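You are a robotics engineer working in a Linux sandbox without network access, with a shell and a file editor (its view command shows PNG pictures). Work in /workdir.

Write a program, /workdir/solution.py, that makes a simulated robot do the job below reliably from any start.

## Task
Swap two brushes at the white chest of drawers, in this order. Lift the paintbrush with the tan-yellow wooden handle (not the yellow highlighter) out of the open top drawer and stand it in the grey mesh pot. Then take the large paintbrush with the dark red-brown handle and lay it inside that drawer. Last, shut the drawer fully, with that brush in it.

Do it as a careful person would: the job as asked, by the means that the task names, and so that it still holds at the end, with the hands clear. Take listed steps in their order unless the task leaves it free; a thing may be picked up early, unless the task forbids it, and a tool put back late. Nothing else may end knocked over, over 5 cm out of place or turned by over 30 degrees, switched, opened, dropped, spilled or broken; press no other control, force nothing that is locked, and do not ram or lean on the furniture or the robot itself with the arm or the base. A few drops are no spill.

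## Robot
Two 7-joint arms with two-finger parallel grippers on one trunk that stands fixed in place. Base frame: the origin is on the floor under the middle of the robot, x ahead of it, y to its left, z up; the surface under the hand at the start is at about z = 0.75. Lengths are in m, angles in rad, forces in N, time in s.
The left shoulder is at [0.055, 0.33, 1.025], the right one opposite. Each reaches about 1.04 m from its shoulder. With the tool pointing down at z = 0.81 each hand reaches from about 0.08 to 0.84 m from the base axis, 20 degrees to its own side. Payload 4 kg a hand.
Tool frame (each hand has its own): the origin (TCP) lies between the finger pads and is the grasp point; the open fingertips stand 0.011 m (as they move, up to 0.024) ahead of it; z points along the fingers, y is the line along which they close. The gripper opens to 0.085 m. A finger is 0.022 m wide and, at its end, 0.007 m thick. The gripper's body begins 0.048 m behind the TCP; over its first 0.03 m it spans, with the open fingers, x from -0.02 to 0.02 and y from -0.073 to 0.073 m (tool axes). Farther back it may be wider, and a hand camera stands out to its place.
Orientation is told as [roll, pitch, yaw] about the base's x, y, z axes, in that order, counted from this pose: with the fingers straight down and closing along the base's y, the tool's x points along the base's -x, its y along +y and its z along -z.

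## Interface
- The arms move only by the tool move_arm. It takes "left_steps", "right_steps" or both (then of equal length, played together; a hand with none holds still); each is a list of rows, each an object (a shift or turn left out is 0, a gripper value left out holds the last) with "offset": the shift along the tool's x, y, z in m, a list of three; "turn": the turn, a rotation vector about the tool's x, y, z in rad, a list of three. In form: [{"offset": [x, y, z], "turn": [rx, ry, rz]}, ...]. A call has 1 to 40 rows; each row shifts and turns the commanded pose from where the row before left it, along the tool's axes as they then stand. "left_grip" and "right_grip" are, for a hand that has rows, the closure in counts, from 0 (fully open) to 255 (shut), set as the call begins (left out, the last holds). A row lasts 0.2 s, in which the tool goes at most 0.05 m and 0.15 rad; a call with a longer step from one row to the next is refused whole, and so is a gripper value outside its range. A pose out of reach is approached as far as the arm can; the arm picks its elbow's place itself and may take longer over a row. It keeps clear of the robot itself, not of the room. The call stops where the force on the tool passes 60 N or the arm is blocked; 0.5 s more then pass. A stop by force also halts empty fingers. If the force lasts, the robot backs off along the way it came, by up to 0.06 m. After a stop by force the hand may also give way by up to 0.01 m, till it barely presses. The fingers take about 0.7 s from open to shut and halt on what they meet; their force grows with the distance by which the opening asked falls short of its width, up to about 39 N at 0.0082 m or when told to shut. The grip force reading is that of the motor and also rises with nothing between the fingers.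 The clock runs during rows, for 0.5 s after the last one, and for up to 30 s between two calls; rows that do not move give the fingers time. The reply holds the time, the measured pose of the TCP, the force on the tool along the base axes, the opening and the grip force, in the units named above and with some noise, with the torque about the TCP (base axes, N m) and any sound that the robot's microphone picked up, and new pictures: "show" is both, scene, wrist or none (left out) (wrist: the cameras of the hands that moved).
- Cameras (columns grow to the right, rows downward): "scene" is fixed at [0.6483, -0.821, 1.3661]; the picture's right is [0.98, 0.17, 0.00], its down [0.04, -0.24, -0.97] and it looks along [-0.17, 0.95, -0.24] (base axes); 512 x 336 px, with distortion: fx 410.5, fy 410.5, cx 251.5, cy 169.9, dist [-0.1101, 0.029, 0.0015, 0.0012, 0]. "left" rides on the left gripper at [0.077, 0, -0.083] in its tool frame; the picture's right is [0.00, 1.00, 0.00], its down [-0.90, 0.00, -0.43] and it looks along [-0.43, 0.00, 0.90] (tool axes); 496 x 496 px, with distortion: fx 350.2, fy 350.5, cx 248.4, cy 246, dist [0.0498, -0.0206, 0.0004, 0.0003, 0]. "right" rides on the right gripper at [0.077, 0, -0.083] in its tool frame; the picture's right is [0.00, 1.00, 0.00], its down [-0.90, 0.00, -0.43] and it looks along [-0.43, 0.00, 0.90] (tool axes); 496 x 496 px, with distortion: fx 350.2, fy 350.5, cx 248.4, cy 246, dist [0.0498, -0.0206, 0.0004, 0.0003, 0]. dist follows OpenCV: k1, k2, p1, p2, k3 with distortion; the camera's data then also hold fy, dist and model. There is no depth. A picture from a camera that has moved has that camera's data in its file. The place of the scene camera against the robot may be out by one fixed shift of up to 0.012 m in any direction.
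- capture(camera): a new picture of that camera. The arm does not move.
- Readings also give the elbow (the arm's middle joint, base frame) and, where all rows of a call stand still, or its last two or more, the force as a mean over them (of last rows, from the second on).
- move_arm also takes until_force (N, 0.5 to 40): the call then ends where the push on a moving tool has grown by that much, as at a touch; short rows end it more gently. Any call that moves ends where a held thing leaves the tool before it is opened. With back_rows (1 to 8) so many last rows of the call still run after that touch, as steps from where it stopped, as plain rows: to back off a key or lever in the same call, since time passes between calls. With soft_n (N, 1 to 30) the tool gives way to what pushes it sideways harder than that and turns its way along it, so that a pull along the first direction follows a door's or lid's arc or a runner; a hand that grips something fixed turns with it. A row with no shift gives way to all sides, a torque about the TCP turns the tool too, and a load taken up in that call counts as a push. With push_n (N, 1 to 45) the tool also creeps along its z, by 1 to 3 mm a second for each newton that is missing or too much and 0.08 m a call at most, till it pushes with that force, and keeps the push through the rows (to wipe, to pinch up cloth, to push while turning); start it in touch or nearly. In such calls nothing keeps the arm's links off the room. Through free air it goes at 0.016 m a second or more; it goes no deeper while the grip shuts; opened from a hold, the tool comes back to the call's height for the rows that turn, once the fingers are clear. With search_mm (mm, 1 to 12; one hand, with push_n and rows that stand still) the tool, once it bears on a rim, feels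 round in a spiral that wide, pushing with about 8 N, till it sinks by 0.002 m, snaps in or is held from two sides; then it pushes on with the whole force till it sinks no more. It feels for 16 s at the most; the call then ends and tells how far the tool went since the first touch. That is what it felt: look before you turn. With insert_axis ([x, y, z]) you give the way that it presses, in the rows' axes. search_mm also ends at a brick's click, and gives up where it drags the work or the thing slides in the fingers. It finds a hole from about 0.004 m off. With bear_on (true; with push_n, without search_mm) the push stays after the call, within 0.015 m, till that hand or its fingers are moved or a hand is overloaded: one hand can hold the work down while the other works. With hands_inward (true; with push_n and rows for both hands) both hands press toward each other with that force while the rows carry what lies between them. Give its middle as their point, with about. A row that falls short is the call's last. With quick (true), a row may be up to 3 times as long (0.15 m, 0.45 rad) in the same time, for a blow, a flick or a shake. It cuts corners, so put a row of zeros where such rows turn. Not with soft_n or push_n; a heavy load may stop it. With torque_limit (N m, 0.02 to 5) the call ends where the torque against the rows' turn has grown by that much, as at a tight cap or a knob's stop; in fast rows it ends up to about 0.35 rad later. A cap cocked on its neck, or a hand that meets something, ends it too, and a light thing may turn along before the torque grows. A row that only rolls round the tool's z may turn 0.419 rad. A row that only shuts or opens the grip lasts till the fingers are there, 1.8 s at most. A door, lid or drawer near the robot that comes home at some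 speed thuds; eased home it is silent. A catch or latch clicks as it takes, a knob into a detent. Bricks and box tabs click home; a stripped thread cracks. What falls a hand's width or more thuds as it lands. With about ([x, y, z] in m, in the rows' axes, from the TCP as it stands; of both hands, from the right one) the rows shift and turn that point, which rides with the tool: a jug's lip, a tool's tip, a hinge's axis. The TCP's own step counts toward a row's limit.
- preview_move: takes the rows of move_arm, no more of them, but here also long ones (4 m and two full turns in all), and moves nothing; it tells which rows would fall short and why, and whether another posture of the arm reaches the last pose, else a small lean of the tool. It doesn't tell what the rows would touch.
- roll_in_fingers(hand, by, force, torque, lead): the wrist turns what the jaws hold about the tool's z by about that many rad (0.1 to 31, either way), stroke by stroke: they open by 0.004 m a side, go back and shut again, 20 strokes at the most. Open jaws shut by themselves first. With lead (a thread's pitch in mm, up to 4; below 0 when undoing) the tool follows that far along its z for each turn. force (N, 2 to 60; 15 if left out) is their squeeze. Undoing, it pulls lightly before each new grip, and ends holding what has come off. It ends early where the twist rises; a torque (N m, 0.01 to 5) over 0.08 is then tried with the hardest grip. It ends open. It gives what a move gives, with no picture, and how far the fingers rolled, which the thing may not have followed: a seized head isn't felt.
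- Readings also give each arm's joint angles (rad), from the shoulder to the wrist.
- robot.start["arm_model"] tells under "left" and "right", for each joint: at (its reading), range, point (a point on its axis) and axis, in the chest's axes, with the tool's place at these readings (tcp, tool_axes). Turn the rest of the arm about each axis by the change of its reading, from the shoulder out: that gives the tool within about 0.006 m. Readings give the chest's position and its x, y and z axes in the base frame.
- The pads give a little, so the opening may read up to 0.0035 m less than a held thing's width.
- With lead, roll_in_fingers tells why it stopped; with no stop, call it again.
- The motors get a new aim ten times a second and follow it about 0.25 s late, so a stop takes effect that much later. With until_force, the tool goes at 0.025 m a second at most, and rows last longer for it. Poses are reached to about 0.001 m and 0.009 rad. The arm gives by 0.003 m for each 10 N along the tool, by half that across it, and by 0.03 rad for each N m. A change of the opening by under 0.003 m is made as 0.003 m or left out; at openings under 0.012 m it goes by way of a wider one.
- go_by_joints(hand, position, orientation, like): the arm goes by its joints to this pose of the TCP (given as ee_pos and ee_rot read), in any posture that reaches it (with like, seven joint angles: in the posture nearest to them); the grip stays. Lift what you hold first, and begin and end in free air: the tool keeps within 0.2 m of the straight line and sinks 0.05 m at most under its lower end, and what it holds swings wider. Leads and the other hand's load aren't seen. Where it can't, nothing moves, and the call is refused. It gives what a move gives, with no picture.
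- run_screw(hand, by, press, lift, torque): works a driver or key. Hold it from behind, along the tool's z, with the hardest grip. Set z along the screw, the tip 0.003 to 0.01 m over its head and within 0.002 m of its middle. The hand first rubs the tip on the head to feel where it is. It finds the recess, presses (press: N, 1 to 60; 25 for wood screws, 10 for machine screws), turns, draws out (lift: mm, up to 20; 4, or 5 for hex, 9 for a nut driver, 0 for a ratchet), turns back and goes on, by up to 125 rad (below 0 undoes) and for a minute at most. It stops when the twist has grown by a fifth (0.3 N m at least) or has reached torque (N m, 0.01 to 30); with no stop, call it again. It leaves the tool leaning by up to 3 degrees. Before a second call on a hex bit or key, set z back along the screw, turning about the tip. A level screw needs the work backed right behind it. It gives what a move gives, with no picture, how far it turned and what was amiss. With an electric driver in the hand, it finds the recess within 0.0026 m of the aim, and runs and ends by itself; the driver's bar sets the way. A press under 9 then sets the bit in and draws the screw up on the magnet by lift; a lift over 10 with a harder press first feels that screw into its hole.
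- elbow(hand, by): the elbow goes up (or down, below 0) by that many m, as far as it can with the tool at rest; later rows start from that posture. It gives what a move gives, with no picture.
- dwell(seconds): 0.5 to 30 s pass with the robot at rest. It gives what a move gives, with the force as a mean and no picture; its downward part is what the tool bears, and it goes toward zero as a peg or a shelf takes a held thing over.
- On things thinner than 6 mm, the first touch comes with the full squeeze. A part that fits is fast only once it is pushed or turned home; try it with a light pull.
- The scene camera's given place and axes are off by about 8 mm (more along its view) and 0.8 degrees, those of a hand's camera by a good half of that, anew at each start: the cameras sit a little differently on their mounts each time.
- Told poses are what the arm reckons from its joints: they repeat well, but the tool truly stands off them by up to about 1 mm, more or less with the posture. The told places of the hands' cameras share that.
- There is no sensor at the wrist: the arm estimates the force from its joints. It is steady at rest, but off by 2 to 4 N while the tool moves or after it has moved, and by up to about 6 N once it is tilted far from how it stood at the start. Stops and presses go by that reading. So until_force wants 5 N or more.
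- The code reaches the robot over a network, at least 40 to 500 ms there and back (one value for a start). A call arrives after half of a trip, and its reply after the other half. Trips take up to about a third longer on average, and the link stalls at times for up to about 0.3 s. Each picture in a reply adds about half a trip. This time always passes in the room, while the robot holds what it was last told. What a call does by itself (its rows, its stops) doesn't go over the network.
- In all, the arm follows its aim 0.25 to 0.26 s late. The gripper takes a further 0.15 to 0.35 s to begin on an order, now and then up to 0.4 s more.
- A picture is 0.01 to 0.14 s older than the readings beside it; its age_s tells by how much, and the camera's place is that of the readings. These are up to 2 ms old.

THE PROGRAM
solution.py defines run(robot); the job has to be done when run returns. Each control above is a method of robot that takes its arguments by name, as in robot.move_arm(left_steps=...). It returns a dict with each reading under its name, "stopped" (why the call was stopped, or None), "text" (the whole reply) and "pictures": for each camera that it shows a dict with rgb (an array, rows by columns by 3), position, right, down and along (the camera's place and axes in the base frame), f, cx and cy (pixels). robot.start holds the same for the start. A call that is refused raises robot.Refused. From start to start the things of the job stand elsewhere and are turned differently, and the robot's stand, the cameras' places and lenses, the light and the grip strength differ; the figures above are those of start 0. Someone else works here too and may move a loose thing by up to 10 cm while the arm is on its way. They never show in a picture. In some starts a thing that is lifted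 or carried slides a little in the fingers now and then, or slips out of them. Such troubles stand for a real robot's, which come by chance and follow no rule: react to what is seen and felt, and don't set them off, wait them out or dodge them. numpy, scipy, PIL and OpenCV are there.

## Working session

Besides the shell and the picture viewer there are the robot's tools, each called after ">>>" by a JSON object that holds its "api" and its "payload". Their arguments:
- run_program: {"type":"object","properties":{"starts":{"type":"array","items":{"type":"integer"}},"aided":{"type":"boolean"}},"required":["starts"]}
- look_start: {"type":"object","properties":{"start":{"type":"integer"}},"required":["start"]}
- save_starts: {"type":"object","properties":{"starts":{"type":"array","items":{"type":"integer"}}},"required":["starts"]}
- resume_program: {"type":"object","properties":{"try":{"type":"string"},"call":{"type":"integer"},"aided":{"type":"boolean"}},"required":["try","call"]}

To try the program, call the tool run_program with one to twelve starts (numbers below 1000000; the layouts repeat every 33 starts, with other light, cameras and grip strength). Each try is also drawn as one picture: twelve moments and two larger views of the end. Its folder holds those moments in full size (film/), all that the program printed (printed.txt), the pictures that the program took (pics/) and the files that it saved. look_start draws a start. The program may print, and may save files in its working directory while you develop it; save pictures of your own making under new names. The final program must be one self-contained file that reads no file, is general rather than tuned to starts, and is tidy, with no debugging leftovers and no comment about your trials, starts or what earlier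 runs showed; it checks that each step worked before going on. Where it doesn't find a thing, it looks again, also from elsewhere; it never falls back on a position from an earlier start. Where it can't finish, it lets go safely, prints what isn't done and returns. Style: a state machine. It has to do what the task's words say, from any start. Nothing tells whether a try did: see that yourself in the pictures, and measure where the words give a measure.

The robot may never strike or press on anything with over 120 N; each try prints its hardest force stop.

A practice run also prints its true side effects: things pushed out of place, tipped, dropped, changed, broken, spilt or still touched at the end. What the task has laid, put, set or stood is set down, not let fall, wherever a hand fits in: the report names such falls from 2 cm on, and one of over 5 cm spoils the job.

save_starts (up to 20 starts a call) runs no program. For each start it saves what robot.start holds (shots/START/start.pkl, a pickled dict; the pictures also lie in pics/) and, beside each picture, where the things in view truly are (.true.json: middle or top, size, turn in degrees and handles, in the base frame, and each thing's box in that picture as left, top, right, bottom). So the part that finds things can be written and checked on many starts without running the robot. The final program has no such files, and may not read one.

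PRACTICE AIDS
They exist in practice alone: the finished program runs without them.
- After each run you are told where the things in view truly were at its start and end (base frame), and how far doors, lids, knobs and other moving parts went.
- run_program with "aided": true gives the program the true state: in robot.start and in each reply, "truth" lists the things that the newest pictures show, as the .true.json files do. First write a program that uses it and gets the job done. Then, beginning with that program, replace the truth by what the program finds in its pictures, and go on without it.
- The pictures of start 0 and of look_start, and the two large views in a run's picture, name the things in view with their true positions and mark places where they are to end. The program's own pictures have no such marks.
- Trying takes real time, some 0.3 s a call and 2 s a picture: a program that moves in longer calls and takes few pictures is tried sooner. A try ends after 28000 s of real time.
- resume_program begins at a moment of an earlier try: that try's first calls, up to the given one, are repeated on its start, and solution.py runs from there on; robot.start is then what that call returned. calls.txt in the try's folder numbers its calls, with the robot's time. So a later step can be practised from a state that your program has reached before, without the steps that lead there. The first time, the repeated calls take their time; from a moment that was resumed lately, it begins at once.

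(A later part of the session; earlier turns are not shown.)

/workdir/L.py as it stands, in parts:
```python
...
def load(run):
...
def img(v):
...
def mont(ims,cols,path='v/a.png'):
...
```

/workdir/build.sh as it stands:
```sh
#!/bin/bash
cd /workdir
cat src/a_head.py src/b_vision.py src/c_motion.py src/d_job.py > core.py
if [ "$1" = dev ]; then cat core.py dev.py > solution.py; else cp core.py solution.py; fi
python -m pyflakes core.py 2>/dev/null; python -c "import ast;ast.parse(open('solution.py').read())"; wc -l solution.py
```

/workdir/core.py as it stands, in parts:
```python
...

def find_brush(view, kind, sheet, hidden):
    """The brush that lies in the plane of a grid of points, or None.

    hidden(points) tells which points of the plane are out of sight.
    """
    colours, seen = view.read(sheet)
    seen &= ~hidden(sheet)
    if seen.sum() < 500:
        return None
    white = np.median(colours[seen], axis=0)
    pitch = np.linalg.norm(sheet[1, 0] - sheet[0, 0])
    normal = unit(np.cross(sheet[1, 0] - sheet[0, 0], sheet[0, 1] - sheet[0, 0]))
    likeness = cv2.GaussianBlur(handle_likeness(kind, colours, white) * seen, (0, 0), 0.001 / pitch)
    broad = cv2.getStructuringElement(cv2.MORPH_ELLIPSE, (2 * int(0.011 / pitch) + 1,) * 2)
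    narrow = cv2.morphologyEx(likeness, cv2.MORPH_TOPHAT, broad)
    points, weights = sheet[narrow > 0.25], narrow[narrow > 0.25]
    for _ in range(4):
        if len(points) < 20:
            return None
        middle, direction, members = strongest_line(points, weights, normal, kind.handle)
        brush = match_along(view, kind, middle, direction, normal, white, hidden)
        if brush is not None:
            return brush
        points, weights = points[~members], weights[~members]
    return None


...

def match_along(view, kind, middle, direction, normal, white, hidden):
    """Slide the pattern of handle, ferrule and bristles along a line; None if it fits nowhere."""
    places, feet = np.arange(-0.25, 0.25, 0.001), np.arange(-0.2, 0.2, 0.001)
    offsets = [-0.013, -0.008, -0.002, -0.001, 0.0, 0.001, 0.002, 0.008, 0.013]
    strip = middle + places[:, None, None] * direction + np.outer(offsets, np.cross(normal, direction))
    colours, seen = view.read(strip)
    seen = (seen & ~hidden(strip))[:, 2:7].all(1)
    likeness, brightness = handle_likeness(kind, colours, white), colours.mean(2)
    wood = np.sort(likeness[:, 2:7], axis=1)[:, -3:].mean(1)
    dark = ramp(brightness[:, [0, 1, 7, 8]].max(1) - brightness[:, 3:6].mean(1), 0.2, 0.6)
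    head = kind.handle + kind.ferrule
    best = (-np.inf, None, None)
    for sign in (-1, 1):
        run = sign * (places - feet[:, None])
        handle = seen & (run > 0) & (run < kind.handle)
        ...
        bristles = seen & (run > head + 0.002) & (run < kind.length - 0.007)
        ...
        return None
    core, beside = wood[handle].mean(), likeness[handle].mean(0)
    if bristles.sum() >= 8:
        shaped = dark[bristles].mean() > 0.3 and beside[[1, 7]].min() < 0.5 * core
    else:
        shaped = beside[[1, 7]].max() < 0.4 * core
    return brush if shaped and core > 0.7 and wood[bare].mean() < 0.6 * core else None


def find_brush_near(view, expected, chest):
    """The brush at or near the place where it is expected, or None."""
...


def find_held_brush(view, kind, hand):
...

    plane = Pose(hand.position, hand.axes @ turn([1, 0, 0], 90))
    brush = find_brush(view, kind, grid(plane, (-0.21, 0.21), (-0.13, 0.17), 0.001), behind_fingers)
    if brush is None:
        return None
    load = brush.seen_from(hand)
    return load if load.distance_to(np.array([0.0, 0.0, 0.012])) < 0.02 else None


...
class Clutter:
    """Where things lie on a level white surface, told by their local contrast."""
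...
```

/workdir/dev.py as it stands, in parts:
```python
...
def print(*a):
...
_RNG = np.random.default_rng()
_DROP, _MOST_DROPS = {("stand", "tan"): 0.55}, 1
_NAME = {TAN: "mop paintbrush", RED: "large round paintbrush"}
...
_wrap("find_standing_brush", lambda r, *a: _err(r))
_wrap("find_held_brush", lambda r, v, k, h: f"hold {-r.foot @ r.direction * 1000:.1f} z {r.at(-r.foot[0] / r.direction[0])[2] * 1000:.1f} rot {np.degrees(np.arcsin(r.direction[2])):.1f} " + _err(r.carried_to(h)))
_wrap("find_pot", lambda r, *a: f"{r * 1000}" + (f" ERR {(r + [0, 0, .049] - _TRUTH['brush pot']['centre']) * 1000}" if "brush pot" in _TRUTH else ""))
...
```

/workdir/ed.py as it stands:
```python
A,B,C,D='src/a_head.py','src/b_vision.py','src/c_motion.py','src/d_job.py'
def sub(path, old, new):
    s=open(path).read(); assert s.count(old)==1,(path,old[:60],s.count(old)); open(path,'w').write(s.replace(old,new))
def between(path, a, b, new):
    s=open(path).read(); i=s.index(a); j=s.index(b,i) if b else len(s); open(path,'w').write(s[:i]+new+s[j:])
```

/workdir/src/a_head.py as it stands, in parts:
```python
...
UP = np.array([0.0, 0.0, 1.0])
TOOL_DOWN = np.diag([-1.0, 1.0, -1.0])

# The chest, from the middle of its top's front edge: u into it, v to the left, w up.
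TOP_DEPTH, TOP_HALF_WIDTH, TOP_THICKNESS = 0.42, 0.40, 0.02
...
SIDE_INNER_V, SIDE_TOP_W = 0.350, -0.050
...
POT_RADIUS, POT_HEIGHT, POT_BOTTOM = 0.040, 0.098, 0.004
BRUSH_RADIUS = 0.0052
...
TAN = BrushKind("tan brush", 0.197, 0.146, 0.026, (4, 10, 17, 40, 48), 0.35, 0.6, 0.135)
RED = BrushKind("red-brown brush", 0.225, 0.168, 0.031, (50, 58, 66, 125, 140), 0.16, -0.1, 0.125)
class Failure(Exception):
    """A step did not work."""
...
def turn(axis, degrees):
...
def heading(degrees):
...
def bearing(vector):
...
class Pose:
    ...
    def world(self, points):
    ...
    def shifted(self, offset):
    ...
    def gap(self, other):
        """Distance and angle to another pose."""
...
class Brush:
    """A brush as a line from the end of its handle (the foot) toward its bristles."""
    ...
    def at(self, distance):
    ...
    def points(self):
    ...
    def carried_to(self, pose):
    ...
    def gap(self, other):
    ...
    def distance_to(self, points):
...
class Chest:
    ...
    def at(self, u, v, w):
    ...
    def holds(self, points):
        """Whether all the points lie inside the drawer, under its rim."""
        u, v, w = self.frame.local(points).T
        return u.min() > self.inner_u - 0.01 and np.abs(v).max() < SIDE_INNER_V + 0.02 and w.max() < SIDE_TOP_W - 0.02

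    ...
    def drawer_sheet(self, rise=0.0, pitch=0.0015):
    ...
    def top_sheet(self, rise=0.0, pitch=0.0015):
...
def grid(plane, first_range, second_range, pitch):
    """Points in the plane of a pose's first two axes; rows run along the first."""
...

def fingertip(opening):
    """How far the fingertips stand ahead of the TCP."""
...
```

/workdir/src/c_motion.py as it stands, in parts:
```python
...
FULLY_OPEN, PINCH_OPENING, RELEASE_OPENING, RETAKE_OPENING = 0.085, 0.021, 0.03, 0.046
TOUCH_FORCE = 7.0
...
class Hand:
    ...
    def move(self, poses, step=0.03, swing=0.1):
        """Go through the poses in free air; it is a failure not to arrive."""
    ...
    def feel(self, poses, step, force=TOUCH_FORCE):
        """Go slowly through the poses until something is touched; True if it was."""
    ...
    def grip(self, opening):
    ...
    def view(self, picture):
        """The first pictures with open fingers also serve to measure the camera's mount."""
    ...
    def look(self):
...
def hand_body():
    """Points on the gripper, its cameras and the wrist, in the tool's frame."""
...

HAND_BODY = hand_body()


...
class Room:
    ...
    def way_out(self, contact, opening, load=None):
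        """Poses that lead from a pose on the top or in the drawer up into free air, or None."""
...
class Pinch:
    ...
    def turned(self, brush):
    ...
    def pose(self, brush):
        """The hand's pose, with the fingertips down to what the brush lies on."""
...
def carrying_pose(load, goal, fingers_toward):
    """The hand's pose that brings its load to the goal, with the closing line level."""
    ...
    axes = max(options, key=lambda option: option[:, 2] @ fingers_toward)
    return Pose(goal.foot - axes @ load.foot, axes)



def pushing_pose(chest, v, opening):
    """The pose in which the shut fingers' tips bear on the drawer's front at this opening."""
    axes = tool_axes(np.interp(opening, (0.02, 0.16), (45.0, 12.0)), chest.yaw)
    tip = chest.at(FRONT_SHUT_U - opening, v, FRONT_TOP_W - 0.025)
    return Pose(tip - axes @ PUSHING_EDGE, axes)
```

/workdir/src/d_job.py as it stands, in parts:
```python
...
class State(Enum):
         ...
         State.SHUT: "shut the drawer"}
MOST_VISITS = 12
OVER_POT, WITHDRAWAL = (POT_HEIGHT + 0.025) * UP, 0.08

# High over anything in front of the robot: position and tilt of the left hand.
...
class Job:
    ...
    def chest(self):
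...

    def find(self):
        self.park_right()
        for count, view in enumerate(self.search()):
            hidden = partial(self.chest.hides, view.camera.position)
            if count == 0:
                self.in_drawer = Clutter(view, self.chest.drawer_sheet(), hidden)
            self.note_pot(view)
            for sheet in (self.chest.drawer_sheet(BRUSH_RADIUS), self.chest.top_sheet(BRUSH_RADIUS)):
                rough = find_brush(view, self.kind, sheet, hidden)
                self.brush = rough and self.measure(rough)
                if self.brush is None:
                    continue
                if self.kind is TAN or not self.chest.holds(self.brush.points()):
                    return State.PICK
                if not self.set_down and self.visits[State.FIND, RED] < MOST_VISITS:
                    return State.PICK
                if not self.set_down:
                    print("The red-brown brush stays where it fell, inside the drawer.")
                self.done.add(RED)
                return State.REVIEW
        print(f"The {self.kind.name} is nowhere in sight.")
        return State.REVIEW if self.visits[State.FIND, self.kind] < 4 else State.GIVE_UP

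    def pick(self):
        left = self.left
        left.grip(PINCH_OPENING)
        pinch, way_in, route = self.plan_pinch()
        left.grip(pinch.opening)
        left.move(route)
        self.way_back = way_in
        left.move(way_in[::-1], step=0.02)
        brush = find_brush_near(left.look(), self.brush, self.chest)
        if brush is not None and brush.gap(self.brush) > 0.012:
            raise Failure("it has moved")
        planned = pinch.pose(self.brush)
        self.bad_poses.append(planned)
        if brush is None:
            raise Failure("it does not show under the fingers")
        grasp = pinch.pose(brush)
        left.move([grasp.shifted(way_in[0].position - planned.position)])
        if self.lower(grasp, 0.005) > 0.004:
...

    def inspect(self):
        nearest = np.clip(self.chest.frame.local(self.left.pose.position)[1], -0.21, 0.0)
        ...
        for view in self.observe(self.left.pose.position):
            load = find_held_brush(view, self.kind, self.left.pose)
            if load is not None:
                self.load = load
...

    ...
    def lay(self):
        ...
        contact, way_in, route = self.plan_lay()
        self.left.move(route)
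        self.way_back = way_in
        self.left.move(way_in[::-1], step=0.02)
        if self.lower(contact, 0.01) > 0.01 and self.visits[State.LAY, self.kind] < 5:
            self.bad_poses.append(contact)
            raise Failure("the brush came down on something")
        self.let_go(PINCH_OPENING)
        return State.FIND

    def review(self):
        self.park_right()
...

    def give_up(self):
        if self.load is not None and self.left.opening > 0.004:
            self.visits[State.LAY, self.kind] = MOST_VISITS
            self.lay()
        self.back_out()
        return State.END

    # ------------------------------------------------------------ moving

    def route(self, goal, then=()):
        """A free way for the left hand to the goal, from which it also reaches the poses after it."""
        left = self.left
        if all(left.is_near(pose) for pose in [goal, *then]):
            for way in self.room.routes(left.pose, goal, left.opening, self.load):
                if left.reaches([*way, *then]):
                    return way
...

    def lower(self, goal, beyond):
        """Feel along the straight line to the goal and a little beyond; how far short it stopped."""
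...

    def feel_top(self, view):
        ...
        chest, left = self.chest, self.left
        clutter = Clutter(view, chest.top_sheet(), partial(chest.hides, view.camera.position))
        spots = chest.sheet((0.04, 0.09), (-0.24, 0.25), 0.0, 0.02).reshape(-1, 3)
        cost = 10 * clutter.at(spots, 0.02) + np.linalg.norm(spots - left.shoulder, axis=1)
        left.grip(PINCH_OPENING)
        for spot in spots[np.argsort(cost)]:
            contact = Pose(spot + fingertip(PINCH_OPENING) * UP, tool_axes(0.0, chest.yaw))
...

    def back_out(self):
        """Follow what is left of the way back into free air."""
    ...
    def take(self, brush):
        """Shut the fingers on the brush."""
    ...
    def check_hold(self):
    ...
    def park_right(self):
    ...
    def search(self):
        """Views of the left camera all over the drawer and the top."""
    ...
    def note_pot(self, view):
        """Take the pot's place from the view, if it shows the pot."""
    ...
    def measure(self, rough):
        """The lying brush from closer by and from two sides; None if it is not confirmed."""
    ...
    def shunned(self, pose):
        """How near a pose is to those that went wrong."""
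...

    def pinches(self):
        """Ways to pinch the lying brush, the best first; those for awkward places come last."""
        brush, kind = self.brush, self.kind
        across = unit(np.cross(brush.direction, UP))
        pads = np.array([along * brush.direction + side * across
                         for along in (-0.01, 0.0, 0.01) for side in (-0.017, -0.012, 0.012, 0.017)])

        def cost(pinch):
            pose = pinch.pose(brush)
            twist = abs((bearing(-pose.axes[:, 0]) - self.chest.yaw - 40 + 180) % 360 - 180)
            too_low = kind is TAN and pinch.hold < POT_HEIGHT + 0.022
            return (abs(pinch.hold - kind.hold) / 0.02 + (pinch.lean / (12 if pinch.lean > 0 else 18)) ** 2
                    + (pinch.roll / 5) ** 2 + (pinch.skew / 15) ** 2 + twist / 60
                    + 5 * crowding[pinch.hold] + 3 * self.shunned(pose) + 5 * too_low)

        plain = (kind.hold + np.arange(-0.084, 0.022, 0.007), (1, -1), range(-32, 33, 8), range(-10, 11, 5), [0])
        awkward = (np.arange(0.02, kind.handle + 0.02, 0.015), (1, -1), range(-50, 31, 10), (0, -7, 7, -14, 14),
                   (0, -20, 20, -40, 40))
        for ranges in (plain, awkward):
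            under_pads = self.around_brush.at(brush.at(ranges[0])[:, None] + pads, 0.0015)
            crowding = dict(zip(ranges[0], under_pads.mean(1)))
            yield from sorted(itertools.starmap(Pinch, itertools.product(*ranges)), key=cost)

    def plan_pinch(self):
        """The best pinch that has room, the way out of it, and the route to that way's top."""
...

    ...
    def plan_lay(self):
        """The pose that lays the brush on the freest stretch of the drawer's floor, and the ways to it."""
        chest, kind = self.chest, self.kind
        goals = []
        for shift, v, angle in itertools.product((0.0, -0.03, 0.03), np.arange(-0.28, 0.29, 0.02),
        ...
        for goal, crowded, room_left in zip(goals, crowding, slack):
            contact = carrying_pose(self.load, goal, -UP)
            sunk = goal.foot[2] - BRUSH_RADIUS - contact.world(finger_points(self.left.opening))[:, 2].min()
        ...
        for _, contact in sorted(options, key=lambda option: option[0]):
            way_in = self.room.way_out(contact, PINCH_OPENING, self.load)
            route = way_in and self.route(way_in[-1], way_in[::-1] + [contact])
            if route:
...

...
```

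>>> {"api": "resume_program", "payload": {"try": "008_start15", "call": 111}}

```text
start 15: the program ran to its end; ended at 162 s after 0 calls; force stops 0; side effects: mop brush is still touched; mop brush was dropped, not set down; picture: runs/011_start15/film.png
truly, at the start (base frame, m): mop paintbrush middle [0.51, 0.234, 0.775], turned -2.0 degrees; brush pot middle [0.765, 0.15, 0.999], turned -90.0 degrees; large round paintbrush middle [0.675, 0.049, 0.955], turned -90.0 degrees; top supply chest drawer inside top [0.539, 0.25, 0.769], turned -90.0 degrees; top supply chest drawer middle [0.478, 0.25, 0.81], slid to 0.3 (shut 0.0, open 0.343)
truly, at the end (base frame, m): mop paintbrush middle [0.461, 0.23, 1.012], turned -9.0 degrees; brush pot middle [0.765, 0.15, 0.999], turned -90.0 degrees; large round paintbrush middle [0.675, 0.049, 0.955], turned -90.0 degrees; top supply chest drawer inside top [0.539, 0.25, 0.769], turned -90.0 degrees; top supply chest drawer middle [0.478, 0.25, 0.81], slid to 0.3 (shut 0.0, open 0.343); spare rose paint pan middle [0.71, 0.27, 0.955], turned -72.0 degrees; spare sap green paint pan middle [0.71, 0.31, 0.955], turned -82.0 degrees; spare violet paint pan middle [0.475, 0.19, 0.774], turned -98.0 degrees; old round paintbrush middle [0.51, 0.26, 0.773], turned 1.0 degrees; spare yellow ochre paint pan middle [0.442, 0.19, 0.774], turned -104.0 degrees; spare viridian paint pan middle [0.475, 0.16, 0.774], turned -75.0 degrees; spare burnt sienna paint pan middle [0.442, 0.16, 0.774], turned -81.0 degrees; pen middle [0.483, 0.306, 0.774], turned 4.0 degrees; spare lemon yellow paint pan middle [0.71, 0.35, 0.955], turned -92.0 degrees; spare ultramarine paint pan middle [0.409, 0.19, 0.774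], turned -110.0 degrees; spare scarlet paint pan middle [0.409, 0.16, 0.774], turned -87.0 degrees
truly, parts that move: top supply chest drawer slides from 0 (shut) to 343 (open) mm: 300 at the start, 300 to 300 on the way, 300 at the end
161.8
```

>>> {"api": "resume_program", "payload": {"try": "008_start15", "call": 73}}

```text
start 15: the program ran to its end; ended at 112 s after 0 calls; force stops 0; side effects: unit drawer4 is still touched; picture: runs/012_start15/film.png
truly, at the start (base frame, m): mop paintbrush middle [0.51, 0.234, 0.775], turned -2.0 degrees; brush pot middle [0.765, 0.15, 0.999], turned -90.0 degrees; large round paintbrush middle [0.675, 0.049, 0.955], turned -90.0 degrees; top supply chest drawer inside top [0.539, 0.25, 0.769], turned -90.0 degrees; top supply chest drawer middle [0.478, 0.25, 0.81], slid to 0.3 (shut 0.0, open 0.343)
truly, at the end (base frame, m): mop paintbrush middle [0.603, 0.234, 0.775], turned -1.0 degrees; brush pot middle [0.765, 0.15, 0.999], turned -90.0 degrees; large round paintbrush middle [0.675, 0.049, 0.955], turned -90.0 degrees; top supply chest drawer inside top [0.539, 0.25, 0.769], turned -90.0 degrees; top supply chest drawer middle [0.478, 0.25, 0.81], slid to 0.3 (shut 0.0, open 0.343); spare masking tape middle [0.65, 0.15, 0.782], turned -91.0 degrees; old round paintbrush middle [0.51, 0.26, 0.773], turned 1.0 degrees; spare violet paint pan middle [0.475, 0.19, 0.774], turned -98.0 degrees; pen middle [0.483, 0.306, 0.774], turned 4.0 degrees; spare viridian paint pan middle [0.475, 0.16, 0.774], turned -75.0 degrees; spare rose paint pan middle [0.71, 0.27, 0.955], turned -72.0 degrees; spare sap green paint pan middle [0.71, 0.31, 0.955], turned -82.0 degrees; highlighter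 middle [0.471, 0.338, 0.778], turned 1.0 degrees; spare yellow ochre paint pan middle [0.442, 0.19, 0.774], turned -104.0 degrees; spare burnt sienna paint pan middle [0.442, 0.16, 0.774], turned -81.0 degrees; spare lemon yellow paint pan middle [0.71, 0.35, 0.955], turned -92.0 degrees
truly, parts that move: top supply chest drawer slides from 0 (shut) to 343 (open) mm: 300 at the start, 300 to 300 on the way, 300 at the end
112.4
```

```bash
cd /workdir && grep -a "fit_chest" runs/008_start15/trace.txt | tail -1; awk '/== pick tan brush t=97/,/== review tan brush t=119/' runs/008_start15/trace.txt | sed 's/ J \[.*E \[[^]]*\]//; s/  */ /g' | cut -c1-190; echo; grep -a "fit_chest" runs/008_start17/trace.txt | tail -1;  awk '/== stand/,0' runs/008_start17/trace.txt | sed 's/ J \[.*E \[[^]]*\]//; s/  */ /g' | cut -c1-170 | grep -av "preview\|pic \|measure_mount\|find_pot" | head -60
```

```text
      fit_chest [624.3 249.  950.1] yaw 0.4 open 0.302 ERR [ 4.3 -1.   0.1]
== pick tan brush t=97
 100 l 1r left_grip=192 -> [ 591.7 289.5 1020. ] [0. 0. 1.] op 0.0211 F [ 0. 0.1 -0.5] 
 plan_pinch 135 side 1 lean 32 roll 0 skew 0 route 1 cpu 0.5
 102 l 6r -> [ 596.1 233.6 1019.5] [ -0. -32. -0.] op 0.0211 F [ 0.2 -0.1 -1.8] 
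 105 l 11r -> [595.7 233.3 840.5] [ 0. -32. -1.] op 0.0211 F [ 0.5 -0.8 0.5] 
 pic 15pick left
 find_brush_near mid [610. 233.8 774.3] dir -0.5/0.0 ERR [ 7. -0.2 -0.7] true -1.0/144
 106 l 1r -> [606.4 234.9 841. ] [ -0. -32. -1.] op 0.0211 F [-2. -1.9 -0.7] 
 109 l 11r until_force=7.0 -> [627. 233.1 805.4] [ -0. -32. -1.] op 0.0211 F [-0.1 -0.4 -0.6] 
 112 l 12r until_force=7.0 -> [633.8 232.8 795.5] [ -0. -32. -1.] op 0.0211 F [-1. -1.3 0. ] stopped in row 12 (left hand): the force on the tool changed by as muc 
 lower short -0.0 cpu 0.0
 pic 16pick left
 find_brush_near mid [542.6 233.8 774.3] dir 179.8/-0.0 ERR [-60.4 -0.2 -0.7] true -1.0/144
 114 l 1r left_grip=255 -> [633.8 232.8 795.7] [ -0. -32. -1.] op 0.0109 F [-0.5 -1. -0.7] 
 118 l 17r -> [596.5 233. 994.1] [ 1. -32. -1.] op 0.0000 F [-0.5 1.2 -2.3] stopped in row 16 (left hand): the held thing left the tool; the comma 
!! Could not pick the brush up: stopped in row 16 (left hand): the held thing left the tool; the commanded pose is now the measured one.
== recover tan brush t=118
 119 l 2r -> [ 596.5 234.1 1020.3] [ 0. -32. -1.] op 0.0000 F [-0.2 -0.8 -2.3] 
!! The tan brush has slipped out of the fingers.
== review tan brush t=119

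      fit_chest [620.8 349.6 949.9] yaw 0.2 open 0.299 ERR [ 0.8 -0.4 -0.1]
== stand tan brush t=81
 plan_stand route 1 cpu 0.0
 85 l FORCED DROP -> [ 570.6 304.8 1088.3] [ 0. -21. -9.] op 0.0000 F [-3.2 -1.8 0.4] FORCED: the held thing left the tool 
!! Could not stand the brush in the pot: FORCED: the held thing left the tool.
== recover tan brush t=85
!! The tan brush has slipped out of the fingers.
 89 r 13r -> [ 371.5 -333.9 1240.1] [ 0. -6. 1.] op 0.0853 F [ 0.4 0.7 -0.3] 
== review tan brush t=89
 90 l 1r left_grip=0 -> [ 570.6 304.8 1088.3] [ 0. -21. -9.] op 0.0853 F [-2.1 -0.4 -0.3] 
 92 l 6r -> [ 605.9 204.7 1195.6] [ -0. -40. 15.] op 0.0853 F [-2.4 -0.4 0.1] 
 MOVED mop paintbrush [0.445, 0.338, 1.011] -> [0.595, 0.342, 0.775] -2.0 72
 95 l 7r -> [ 622.1 314.2 1194.7] [ 0. -40. -25.] op 0.0853 F [-0.9 -0.4 1. ] 
 find_standing_brush None
 97 l 4r -> [ 580.4 265.1 1165.1] [ 0. -50. -4.] op 0.0853 F [-3.1 0.1 -0.7] 
 find_standing_brush None
== find tan brush t=97
 100 l 11r -> [ 494.8 299.1 1173.5] [-0. 8. -0.] op 0.0853 F [ 0.2 -2.2 1.3] 
 102 l 6r -> [ 580.5 286.8 1018. ] [0. 1. 0.] op 0.0853 F [-2.1 -0.5 1.3] 
 find_brush_near mid [593.2 340.8 774.1] dir -1.5/0.0 ERR [-1.8 -1.2 -0.9] true -2.0/72
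 104 l 4r -> [ 583.5 397.5 1019.4] [-0. -0. 0.] op 0.0853 F [-1.6 -2.6 1.7] 
 find_brush_near mid [593.1 340.9 774.1] dir -1.9/0.0 ERR [-1.9 -1.1 -0.9] true -2.0/72
 triangulate mid [593.2 340.8 774.1] dir -1.7/1.0 ERR [-1.8 -1.2 -0.9] true -2.0/72
== pick tan brush t=104
 106 l 1r left_grip=192 -> [ 583.5 397.1 1019.6] [ 0. -0. 0.] op 0.0208 F [-1.7 -2.6 1.7] 
 plan_pinch 121 side 1 lean 24 roll 0 skew 0 route 1 cpu 0.4
 108 l 5r -> [ 585.6 341.5 1019.9] [ 0. -24. -2.] op 0.0208 F [-1.4 0.4 -0.9] 
 111 l 11r -> [586.9 339.7 840.8] [ -0. -24. -2.] op 0.0208 F [-2.3 -0.9 0.4] 
 find_brush_near mid [602.1 340.3 774.1] dir -1.7/0.0 ERR [ 7.1 -1.7 -0.9] true -2.0/72
 112 l 1r -> [595. 340.4 840.4] [ -0. -24. -2.] op 0.0208 F [-1. -1.6 -1. ] 
 114 l 10r until_force=7.0 -> [610.3 340.4 806.9] [ -0. -24. -2.] op 0.0208 F [-3.2 -0.1 0.5] 
 117 l 12r until_force=7.0 -> [615.4 340.3 795.7] [ -0. -24. -2.] op 0.0208 F [-2.2 -0.8 0.8] stopped in row 12 (left hand): the force on the tool changed by as muc 
 lower short 0.3 cpu 0.0
 find_brush_near mid [530.3 342.5 774.1] dir 178.3/0.0 ERR [-64.7 0.5 -0.9] true -2.0/72
 118 l 1r left_grip=255 -> [615.4 340.1 795.9] [ 0. -24. -2.] op 0.0108 F [-2. -1.9 0.1] 
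 122 l 17r -> [ 582.2 341.7 1018.3] [ -0. -23. -1.] op 0.0104 F [-6.7 -0.8 -3.5] 
== inspect tan brush t=122
 125 l 5r -> [ 483.9 341.9 1028.2] [ 0. -1. -10.] op 0.0104 F [-0.9 -0.1 0.2] 
 128 r 13r -> [ 359.6 165. 1213.1] [ 0. -45. 55.] op 0.0853 F [-0.1 0.2 0.5] 
 find_held_brush hold 43.6 z 374.0 rot -87.0 mid [ 460.6 345.8 1081.6] dir 173.1/85.7 ERR [-10.4 0.8 52.6] true -8.0/85
== stand tan brush t=128
 plan_stand None cpu 0.0
!! The brush cannot be stood in the pot as it is held.
== lay tan brush t=128
 132 r 13r -> [ 369.8 -336.3 1238.8] [ 0. -6. -0.] op 0.0853 F [-0.7 1. -0.5] 
!! Could not lay the brush in the drawer: the hand finds no room in the drawer.
== recover tan brush t=132
== inspect tan brush t=132
 134 l 1r -> [ 480.3 341.6 1030.1] [ 0. -0. -10.] op 0.0104 F [-0.1 -0.4 -0.1] 
 138 r 13r -> [ 357.2 163.8 1215. ] [ -0. -45. 55.] op 0.0853 F [-1.2 1.8 1.2] 
 find_held_brush hold 43.1 z 391.3 rot -87.1 mid [ 458.2 345.3 1084.2] dir 172.4/87.1 ERR [-9.8 1.3 53.2] true -9.0/86
== stand tan brush t=138
 plan_stand None cpu 0.0
!! The brush cannot be stood in the pot as it is held.
== lay tan brush t=138
 142 r 13r -> [ 372.2 -335.2 1239.1] [ 0. -6. 0.] op 0.0853 F [0.3 2.8 0. ] 
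!! Could not lay the brush in the drawer: the hand finds no room in the drawer.
== recover tan brush t=142
== inspect tan brush t=142
 152 l 1r -> [ 480.3 341.8 1029.8] [ 0. -0. -10.] op 0.0104 F [-1.2 -1.7 -2.1] 
 155 r 13r -> [ 356.7 164.3 1213.1] [ -0. -45. 56.] op 0.0853 F [-0.7 1.3 0.6] 
```

```bash
cd /workdir && grep -a "pic .*insp" runs/008_start17/trace.txt | head -4; python L.py 008_start17 2 7 17
```

```text
   pic 8insp right
   pic 17insp right
   pic 18insp right
   pic 19insp right
```

View /workdir/v/a.png

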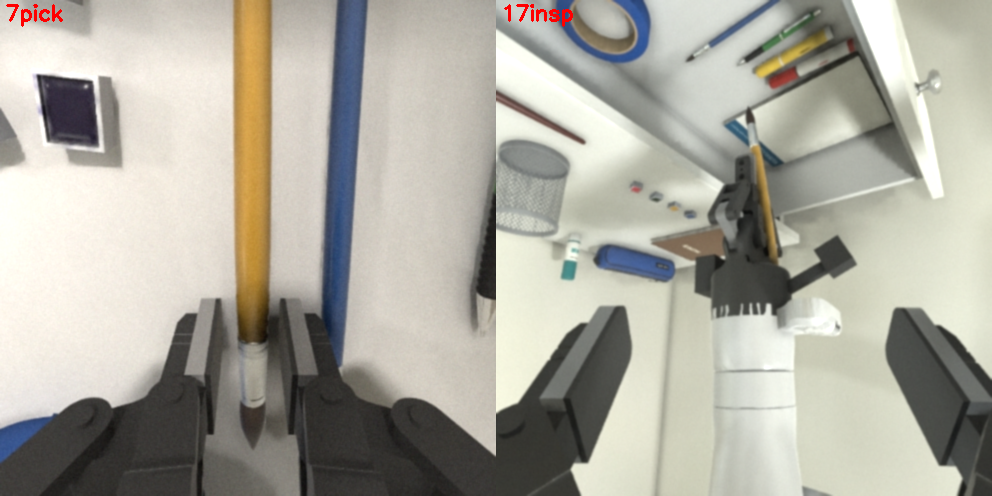

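```bash
cd /workdir && for r in runs/00[678]_start*; do grep -a -B1 "left the tool" $r/trace.txt | grep -av "FORCED\|^!!\|^--" | sed 's/ F \[.*E \[[^]]*\]//; s/(left hand).*//; s/  */ /g' | grep -a "stopped in" | sed "s|^|${r#runs/} |"; done; echo; for r in runs/00[678]_start*; do echo -n "${r#runs/}: "; grep -a "find_held_brush\|plan_pinch" $r/trace.txt | awk '/plan_pinch/{printf "P%s/%s ", $2,$6} /find_held/{printf "(%s,%s) ", $3,$7}'; echo; done | cut -c1-210 | grep -v "start13\|start17"
```

```text
006_start9  128 l 19r -> [ 567.3 148.6 1041.3] [-3. 6. 34.] op 0.0000 stopped in row 11 
007_start10  62 l 19r -> [547.2 231.5 836.7] [ 0. -0. -2.] op 0.0000 stopped in row 4 
007_start10  93 l 20r -> [516.6 229.2 927.8] [ 0. 0. -2.] op 0.0000 stopped in row 14 
007_start10  197 l 7r -> [ 479.8 26.2 1019.8] [ 0. 8. -45.] op 0.0000 stopped in row 7 
007_start9  71 l 19r -> [518.8 282.1 857.4] [ 0. -0. -2.] op 0.0000 stopped in row 8 
008_start13  73 l 18r -> [517.8 221.5 840.2] [ 0. 0. -3.] op 0.0000 stopped in row 6 
008_start14  114 l 18r -> [468.6 189.6 897.3] [ -0. -8. -32.] op 0.0000 stopped in row 10 
008_start15  118 l 17r -> [596.5 233. 994.1] [ 1. -32. -1.] op 0.0000 stopped in row 16 

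006_start1: (132.2,-0.5) (131.8,-0.3) (121.6,22.8) 
006_start10: (139.1,-0.8) (138.7,-0.9) (138.8,-0.8) (87.7,25.0) (88.3,25.5) (88.2,24.7) (88.2,24.8) (88.1,24.9) (88.8,24.7) (88.4,25.0) (88.8,24.7) (88.7,24.7) 
006_start11: (142.3,-0.8) (140.1,-0.8) (123.7,-13.4) 
006_start12: (143.9,-1.5) (141.7,-1.4) (111.0,26.5) 
006_start2: (138.8,-0.3) (138.8,-0.4) (121.6,11.1) 
006_start3: (138.1,0.0) (135.7,0.2) (135.3,0.1) 
006_start4: (137.6,-0.9) (136.5,-0.6) (116.6,23.4) 
006_start5: (139.3,-1.0) (134.2,-0.8) (135.1,-0.9) (140.4,-1.1) (135.5,-0.8) (135.6,-0.9) (139.1,-1.2) (135.5,-0.8) (136.4,-0.8) (140.9,-1.0) (135.2,-0.8) (135.2,-0.9) (139.3,-1.2) (136.0,-0.7) (119.2,11.3) 
006_start6: (124.9,23.9) (130.5,0.2) (129.8,0.0) (128.8,-0.0) (59.5,-0.8) 
006_start7: (142.8,-0.7) (139.1,-0.5) (138.7,-0.6) (123.9,-0.2) 
006_start8: (136.5,0.1) (136.7,-0.2) (116.0,11.5) 
006_start9: (143.5,-1.2) (140.0,-1.6) 
007_start10: (140.6,-1.0) (139.2,-1.5) (114.4,7.5) (127.4,-0.4) 
007_start3: (140.1,-0.8) (137.9,-1.0) (119.7,15.7) 
007_start6: (131.3,-0.5) (129.8,-0.2) (130.3,-0.3) (123.8,14.6) 
007_start9: (142.1,-0.9) (137.4,-1.3) (,) (,) (,) (123.0,4.1) 
008_start14: P135/0 (136.0,-2.5) P128/0 P128/8 (124.1,6.2) (122.4,7.3) (122.7,7.1) P118/-16 (116.5,16.9) 
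008_start15: P135/0 (139.2,-0.7) P135/32 P121/8 (124.1,6.8) (118.6,7.0) (118.9,6.9) P118/-8 P146/0 (143.6,-1.0) 
008_start16: P135/0 (140.1,-0.6) (136.5,-0.5) P51/-32 (39.1,32.3) P135/-8 (126.3,7.3) (124.9,7.8) P125/-8 (48.3,-6.8) 
008_start18: P135/0 (136.7,-0.3) (142.4,-1.5) (142.6,-1.6) P125/-16 (120.4,17.2) 
```

```bash
cd /workdir && grep -a "find_held_brush\|plan_lay\|plan_pinch\|MOVED large" runs/008_start16/trace.txt | tail -5 | cut -c1-150; grep -a "find_held_brush" runs/006_start6/trace.txt | tail -1; grep -a "pic .*insp" runs/008_start16/trace.txt | tail -1; grep -a "pic .*insp" runs/006_start6/trace.txt | tail -1
```

```text
      find_held_brush hold 124.9 z 20.6 rot 7.8 mid [ 782.4  198.1 1172.1] dir -10.1/69.5 ERR [ 0.4  0.1 -1.9] true -10.0/74
      plan_pinch 125 side -1 lean -8 roll 0 skew 0 route 1 cpu 0.1
      find_held_brush hold 48.3 z 18.4 rot -6.8 mid [ 549.4   79.7 1018.4] dir -9.4/6.6 ERR [54.4 -8.3  7.4] true 170.0/7
      plan_lay mid [489.7  80.3 775.7] dir -44.4/-0.0  cpu 0.4
   MOVED large round paintbrush [0.495, 0.088, 1.011] -> [0.451, 0.119, 0.774] 135.0 1
      find_held_brush hold 59.5 z 18.4 rot -0.8 mid [ 416.6  158.6 1036.4] dir 165.4/0.7 ERR [ 2.6 -0.4  3.4] true 166.0/10
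   pic 35insp right
   pic 57insp right
```

```bash
cd /workdir && python - <<'E'
import L,cv2,numpy as np
ims=[]
for run,i in (('008_start16',35),('008_start18',None)):
    start,log,M=L.load(run)
    e=log[i] if i else [e for e in log if 'insp' in e['tag']][-1]
    ims.append(L.img(e['view']))
L.mont(ims,2)
E
```

```text
(no output)
```

View /workdir/v/a.png

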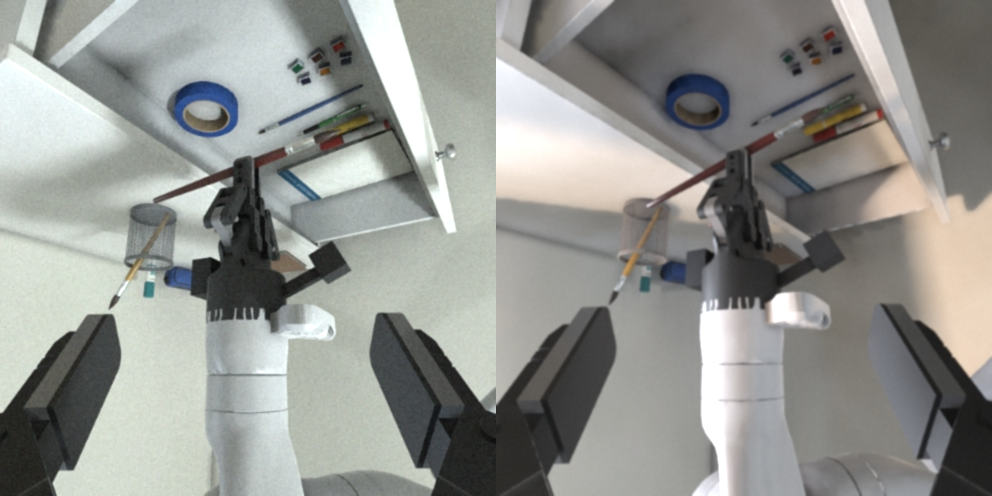

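```bash
cd /workdir && cp -r src src_bak1 && python - <<'E'
from ed import *
sub(B,'''def find_brush(view, kind, sheet, hidden):
    """The brush that lies in the plane of a grid of points, or None.

    hidden(points) tells which points of the plane are out of sight.
    """''','''def find_brush(view, kind, sheet, hidden, toward=None):
    """The brush that lies in the plane of a grid of points, or None.

    hidden(points) tells which points of the plane are out of sight; toward, where
    it is known, is roughly the way that the bristles point.
    """''')
sub(B,'match_along(view, kind, middle, direction, normal, white, hidden)\n        if brush','match_along(view, kind, middle, direction, normal, white, hidden, toward)\n        if brush')
sub(B,'def match_along(view, kind, middle, direction, normal, white, hidden):','def match_along(view, kind, middle, direction, normal, white, hidden, toward):')
sub(B,'    for sign in (-1, 1):\n        run','    for sign in (-1, 1) if toward is None else [np.copysign(1, direction @ toward)]:\n        run')
sub(B,'''    core, beside = wood[handle].mean(), likeness[handle].mean(0)
    if bristles.sum() >= 8:
        shaped = dark[bristles].mean() > 0.3 and beside[[1, 7]].min() < 0.5 * core
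    else:
        shaped = beside[[1, 7]].max() < 0.4 * core
''','''    core, beside = wood[handle].mean(), likeness[handle].mean(0)[[1, 7]]
    if toward is not None:
        shaped = beside.min() < 0.5 * core
    elif bristles.sum() >= 8:
        shaped = beside.min() < 0.5 * core and dark[bristles].mean() > 0.3
    else:
        shaped = beside.max() < 0.4 * core
''')
sub(B,'def find_brush_near(view, expected, chest):','def find_brush_near(view, expected, chest, toward=None):')
sub(B,'''                      partial(chest.hides, view.camera.position))


def find_held_brush(view, kind, hand):
    """The brush between the fingers of a hand in view, in that hand's frame; or None."""''','''                      partial(chest.hides, view.camera.position), toward)


def find_held_brush(view, expected, hand):
    """The brush between the fingers of a hand in view, in that hand's frame like the expected; or None."""''')
sub(B,'''    brush = find_brush(view, kind, grid(plane, (-0.21, 0.21), (-0.13, 0.17), 0.001), behind_fingers)
''','''    brush = find_brush(view, expected.kind, grid(plane, (-0.21, 0.21), (-0.13, 0.17), 0.001),
                       behind_fingers, hand.axes @ expected.direction)
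''')
sub(D,'load = find_held_brush(view, self.kind, self.left.pose)\n            if load is not None','load = find_held_brush(view, self.load, self.left.pose)\n            if load is not None')
sub(D,'load = find_held_brush(view, self.kind, self.left.pose)\n            if self.note','load = find_held_brush(view, self.load, self.left.pose)\n            if self.note')
E
cat > t5.py <<'E'
import L,glob,numpy as np
from L import *
NAME={TAN.name:"mop paintbrush",RED.name:"large round paintbrush"}
import sys
for r in sorted(glob.glob(sys.argv[1] if len(sys.argv)>1 else 'runs/00[678]_start*')):
    run=r[5:]
    start,log,M=load(run); out=[]
    for e in log:
        if e['cam']!='right' or e['tag'][-4:] not in('insp','stan'): continue
        t=e['T'].get(NAME[e['kind']]); kind=TAN if e['kind']==TAN.name else RED
        if not t: continue
        hand=Pose(*e['left'])
        if e['tag'][-4:]=='stan' and hand.position[2]<1.15: continue
        if np.linalg.norm(hand.position-t['centre'])>0.15: continue
        d=heading(t['yaw']) if e['tag'][-4:]=='insp' else UP
        exp=Brush(kind,np.zeros(3),d@hand.axes)
        b=find_held_brush(e['view'],exp,hand)
        out.append(e['tag'][:-3]+':'+('None' if b is None else '%.0f'%(1000*np.linalg.norm(b.carried_to(hand).middle-t['centre']))))
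    print(run,' '.join(out[:16]))
E
python t5.py
```

```text
006_start1 8i:4 9s:1 18i:6
006_start10 8i:4 9s:5 10s:4 47i:3 48i:2 49i:3 50i:3 51i:3 52i:3 53i:3 54i:3 55i:2
006_start11 8i:5 9s:4 22i:1
006_start12 8i:6 9s:5 22i:3
006_start2 12i:3 13s:3 22i:1
006_start3 8i:4 9s:3 10s:3
006_start4 8i:4 9s:2 18i:3
006_start5 8i:6 9s:3 10s:3 11i:6 12s:1 13s:2 14i:6 15s:3 16s:2 17i:7 18s:2 19s:2 20i:6 21s:3 30i:5
006_start6 12i:4 18i:3 19s:1 20s:2 57i:4
006_start7 8i:4 9s:3 10s:2 19i:3
006_start8 8i:4 9s:4 18i:1
006_start9 8i:5 9s:4
007_start10 18i:5 19s:5 28i:3 34i:2
007_start3 8i:5 9s:3 18i:1
007_start6 8i:3 9s:2 10s:2 19i:3
007_start9 13i:5 14s:3 23i:2 24i:None 25i:3 26i:3
008_start13 17i:5
008_start14 8i:4 28i:5 29s:1 30s:2 39i:5
008_start15 8i:7 25i:6 26s:1 27s:2 40i:4
008_start16 8i:5 9s:2 19i:3 25i:2 26s:2 35i:1
008_start17 8i:4 17i:6 18i:7 19i:7 20i:7 21i:7 22i:6 23i:7 24i:7 25i:6 26i:11 27i:6 28i:6
008_start18 8i:5 9s:8 10s:8 19i:7
```

```bash
cd /workdir && python - <<'E'
from ed import *
between(D,'    def find(self):','    def inspect(self):','''    def find(self):
        self.park_right()
        for count, view in enumerate(self.search()):
            hidden = partial(self.chest.hides, view.camera.position)
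            if count == 0:
                self.in_drawer = Clutter(view, self.chest.drawer_sheet(), hidden)
            self.note_pot(view)
            for sheet in (self.chest.drawer_sheet(BRUSH_RADIUS), self.chest.top_sheet(BRUSH_RADIUS)):
                rough = find_brush(view, self.kind, sheet, hidden)
                brush = rough and self.measure(rough)
                if brush is not None:
                    return self.found(brush)
        print(f"The {self.kind.name} is nowhere in sight.")
        return State.REVIEW if self.visits[State.FIND, self.kind] < 4 else State.GIVE_UP

    def found(self, brush):
        """What to do next about the lying brush."""
        if self.brush is None or brush.gap(self.brush) > SAME_PLACE:
            self.bad_poses = []
        self.brush = brush
        if self.kind is TAN or not self.chest.holds(brush.points()):
            return State.PICK
        if not self.set_down:
            if self.visits[State.FIND, RED] < MOST_VISITS - 2:
                return State.PICK
            print("The red-brown brush stays where it fell, inside the drawer.")
        self.done.add(RED)
        return State.REVIEW

    def pick(self):
        left = self.left
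        left.grip(PINCH_OPENING)
        pinch, way_in, route = self.plan_pinch()
        planned = pinch.pose(self.brush)
        self.bad_poses.append(planned)
        left.grip(pinch.opening)
        left.move(route)
        self.descend(way_in)
        brush = find_brush_near(left.look(), self.brush, self.chest, self.brush.direction)
        if brush is None or brush.gap(self.brush) > SAME_PLACE:
            raise Failure("it is not where it was")
        grasp = pinch.pose(brush)
        left.move([grasp.shifted(way_in[0].position - planned.position)])
        if self.lower(grasp, 0.005) > 0.004:
            raise Failure("a finger came down on something")
        last_seen = find_brush_near(left.look(), brush, self.chest, brush.direction) or brush
        if last_seen.distance_to(left.pose.world(PAD_POINT)) > 0.011:
            raise Failure("it is not between the fingers")
        self.take(pinch.turned(brush))
        self.bad_poses.pop()
        self.way_back = self.room.way_out(left.pose, PINCH_OPENING, self.load) or way_in
        self.back_out()
        return State.INSPECT

''')
sub(D,'''        self.left.move(route)
        self.way_back = way_in
        self.left.move(way_in[::-1], step=0.02)
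        if self.lower(contact, 0.01) > 0.01 and self.visits[State.LAY, self.kind] < 5:
            self.bad_poses.append(contact)
            raise Failure("the brush came down on something")
''','''        self.bad_poses.append(contact)
        self.left.move(route)
        self.descend(way_in)
        if self.lower(contact, 0.01) > 0.01 and self.visits[State.LAY, self.kind] < 5:
            raise Failure("the brush came down on something")
''')
between(D,'    def give_up(self):','    # ------------------------------------------------------------ moving','''    def give_up(self):
        """Set down what the hand holds, in the drawer or else right under it, and lift the hand clear."""
        left = self.left
        with suppress(Failure):
            self.back_out()
            if self.load is not None:
                self.lay()
        if self.load is not None:
            self.way_back = self.way_back or [left.pose]
            left.feel([left.pose.shifted(-0.4 * UP)], 0.005)
            left.grip(PINCH_OPENING)
        self.back_out()
        return State.END

''')
sub(D,'''    def lower(self, goal, beyond):''','''    def descend(self, way_in):
        """Go down the way to its low end, ready to stop at a touch."""
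        self.way_back = way_in
        if self.left.feel(way_in[::-1], 0.005, 2 * TOUCH_FORCE):
            self.check_hold()
            raise Failure("the hand met something on its way down")

    def lower(self, goal, beyond):''')
between(D,'    def pinches(self):','    def plan_pinch(self):','''    def pinches(self):
        """Ways to pinch the lying brush, the best first; those for awkward places come last."""
        kind = self.kind

        def cost(pinch, pose, crowding):
            twist = abs((bearing(-pose.axes[:, 0]) - self.chest.yaw - 40 + 180) % 360 - 180)
            too_low = kind is TAN and pinch.hold < POT_HEIGHT + 0.022
            return (abs(pinch.hold - kind.hold) / 0.02 + (pinch.lean / (12 if pinch.lean > 0 else 18)) ** 2
                    + (pinch.roll / 5) ** 2 + (pinch.skew / 15) ** 2 + twist / 60
                    + 5 * crowding + 3 * self.shunned(pose) + 5 * too_low)

        plain = (kind.hold + np.arange(-0.084, 0.022, 0.007), (1, -1), range(-32, 33, 8),
                 range(-10, 11, 5), [0])
        awkward = (np.arange(0.02, kind.handle + 0.02, 0.015), (1, -1), range(-40, 41, 10),
                   range(-14, 15, 7), range(-40, 41, 20))
        for ranges in (plain, awkward):
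            pinches = list(itertools.starmap(Pinch, itertools.product(*ranges)))
            poses = [pinch.pose(self.brush) for pinch in pinches]
            ends = np.array([pose.world(finger_ends(pinch.opening)) for pinch, pose in zip(pinches, poses)])
            costs = list(map(cost, pinches, poses, self.around_brush.at(ends, 0.0015).mean(1)))
            yield from (pinches[index] for index in np.argsort(costs))

''')
sub(D,'''        chest, kind = self.chest, self.kind
        goals = []''','''        chest, kind, load = self.chest, self.kind, levelled(self.load)
        goals = []''')
sub(D,'contact = carrying_pose(self.load, goal, -UP)','contact = carrying_pose(load, goal, -UP)')
sub(D,'way_in = self.room.way_out(contact, PINCH_OPENING, self.load)\n            route','way_in = self.room.way_out(contact, PINCH_OPENING, load)\n            route')
sub(D,'MOST_VISITS = 12\n','MOST_VISITS = 12\nSAME_PLACE = 0.012\n')
sub(C,'''HAND_BODY = hand_body()
''','''def finger_ends(opening):
    return np.array([(x, side * (opening / 2 + y), fingertip(opening))
                     for x in (-0.01, 0.0, 0.01) for y in (0.0015, 0.0065) for side in (-1, 1)])


HAND_BODY = hand_body()
''')
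sub(C,'''    return Pose(goal.foot - axes @ load.foot, axes)


''','''    return Pose(goal.foot - axes @ load.foot, axes)


def levelled(load):
    """A load that sits too steeply to be laid flat, as the floor will turn it in the fingers."""
    slant = np.degrees(np.arcsin(load.direction[2]))
    back = turn([0, 1, 0], np.sign(load.direction[0]) * (slant - np.clip(slant, -40, 40)))
    return Brush(load.kind, PAD_POINT + back @ (load.foot - PAD_POINT), back @ load.direction)

''')
sub(A,'''def fingertip(opening):''','''def fingertip(opening):''')
sub(A,'''TOOL_DOWN = np.diag([-1.0, 1.0, -1.0])
''','''TOOL_DOWN = np.diag([-1.0, 1.0, -1.0])
PAD_POINT = np.array([0.0, 0.0, 0.018])     # where the fingers pinch a lying brush, in the tool's frame
''')
sub(B,"load.distance_to(np.array([0.0, 0.0, 0.012])) < 0.02","load.distance_to(PAD_POINT) < 0.022")
sub(A,'''        return u.min() > self.inner_u - 0.01 and np.abs(v).max() < SIDE_INNER_V + 0.02 and w.max() < SIDE_TOP_W - 0.02''','''        return (u.min() > self.inner_u - 0.01 and np.abs(v).max() < SIDE_INNER_V + 0.02
                and w.max() < SIDE_TOP_W - 0.02)''')
sub('dev.py','''_DROP, _MOST_DROPS = {("stand", "tan"): 0.55}, 1''','''_DROP, _MOST_DROPS = {}, 1''')
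sub('dev.py','''lambda r, v, k, h: f"hold''','''lambda r, v, k, h: f"hold''')
E
./build.sh dev
```

```text
1578 solution.py
```

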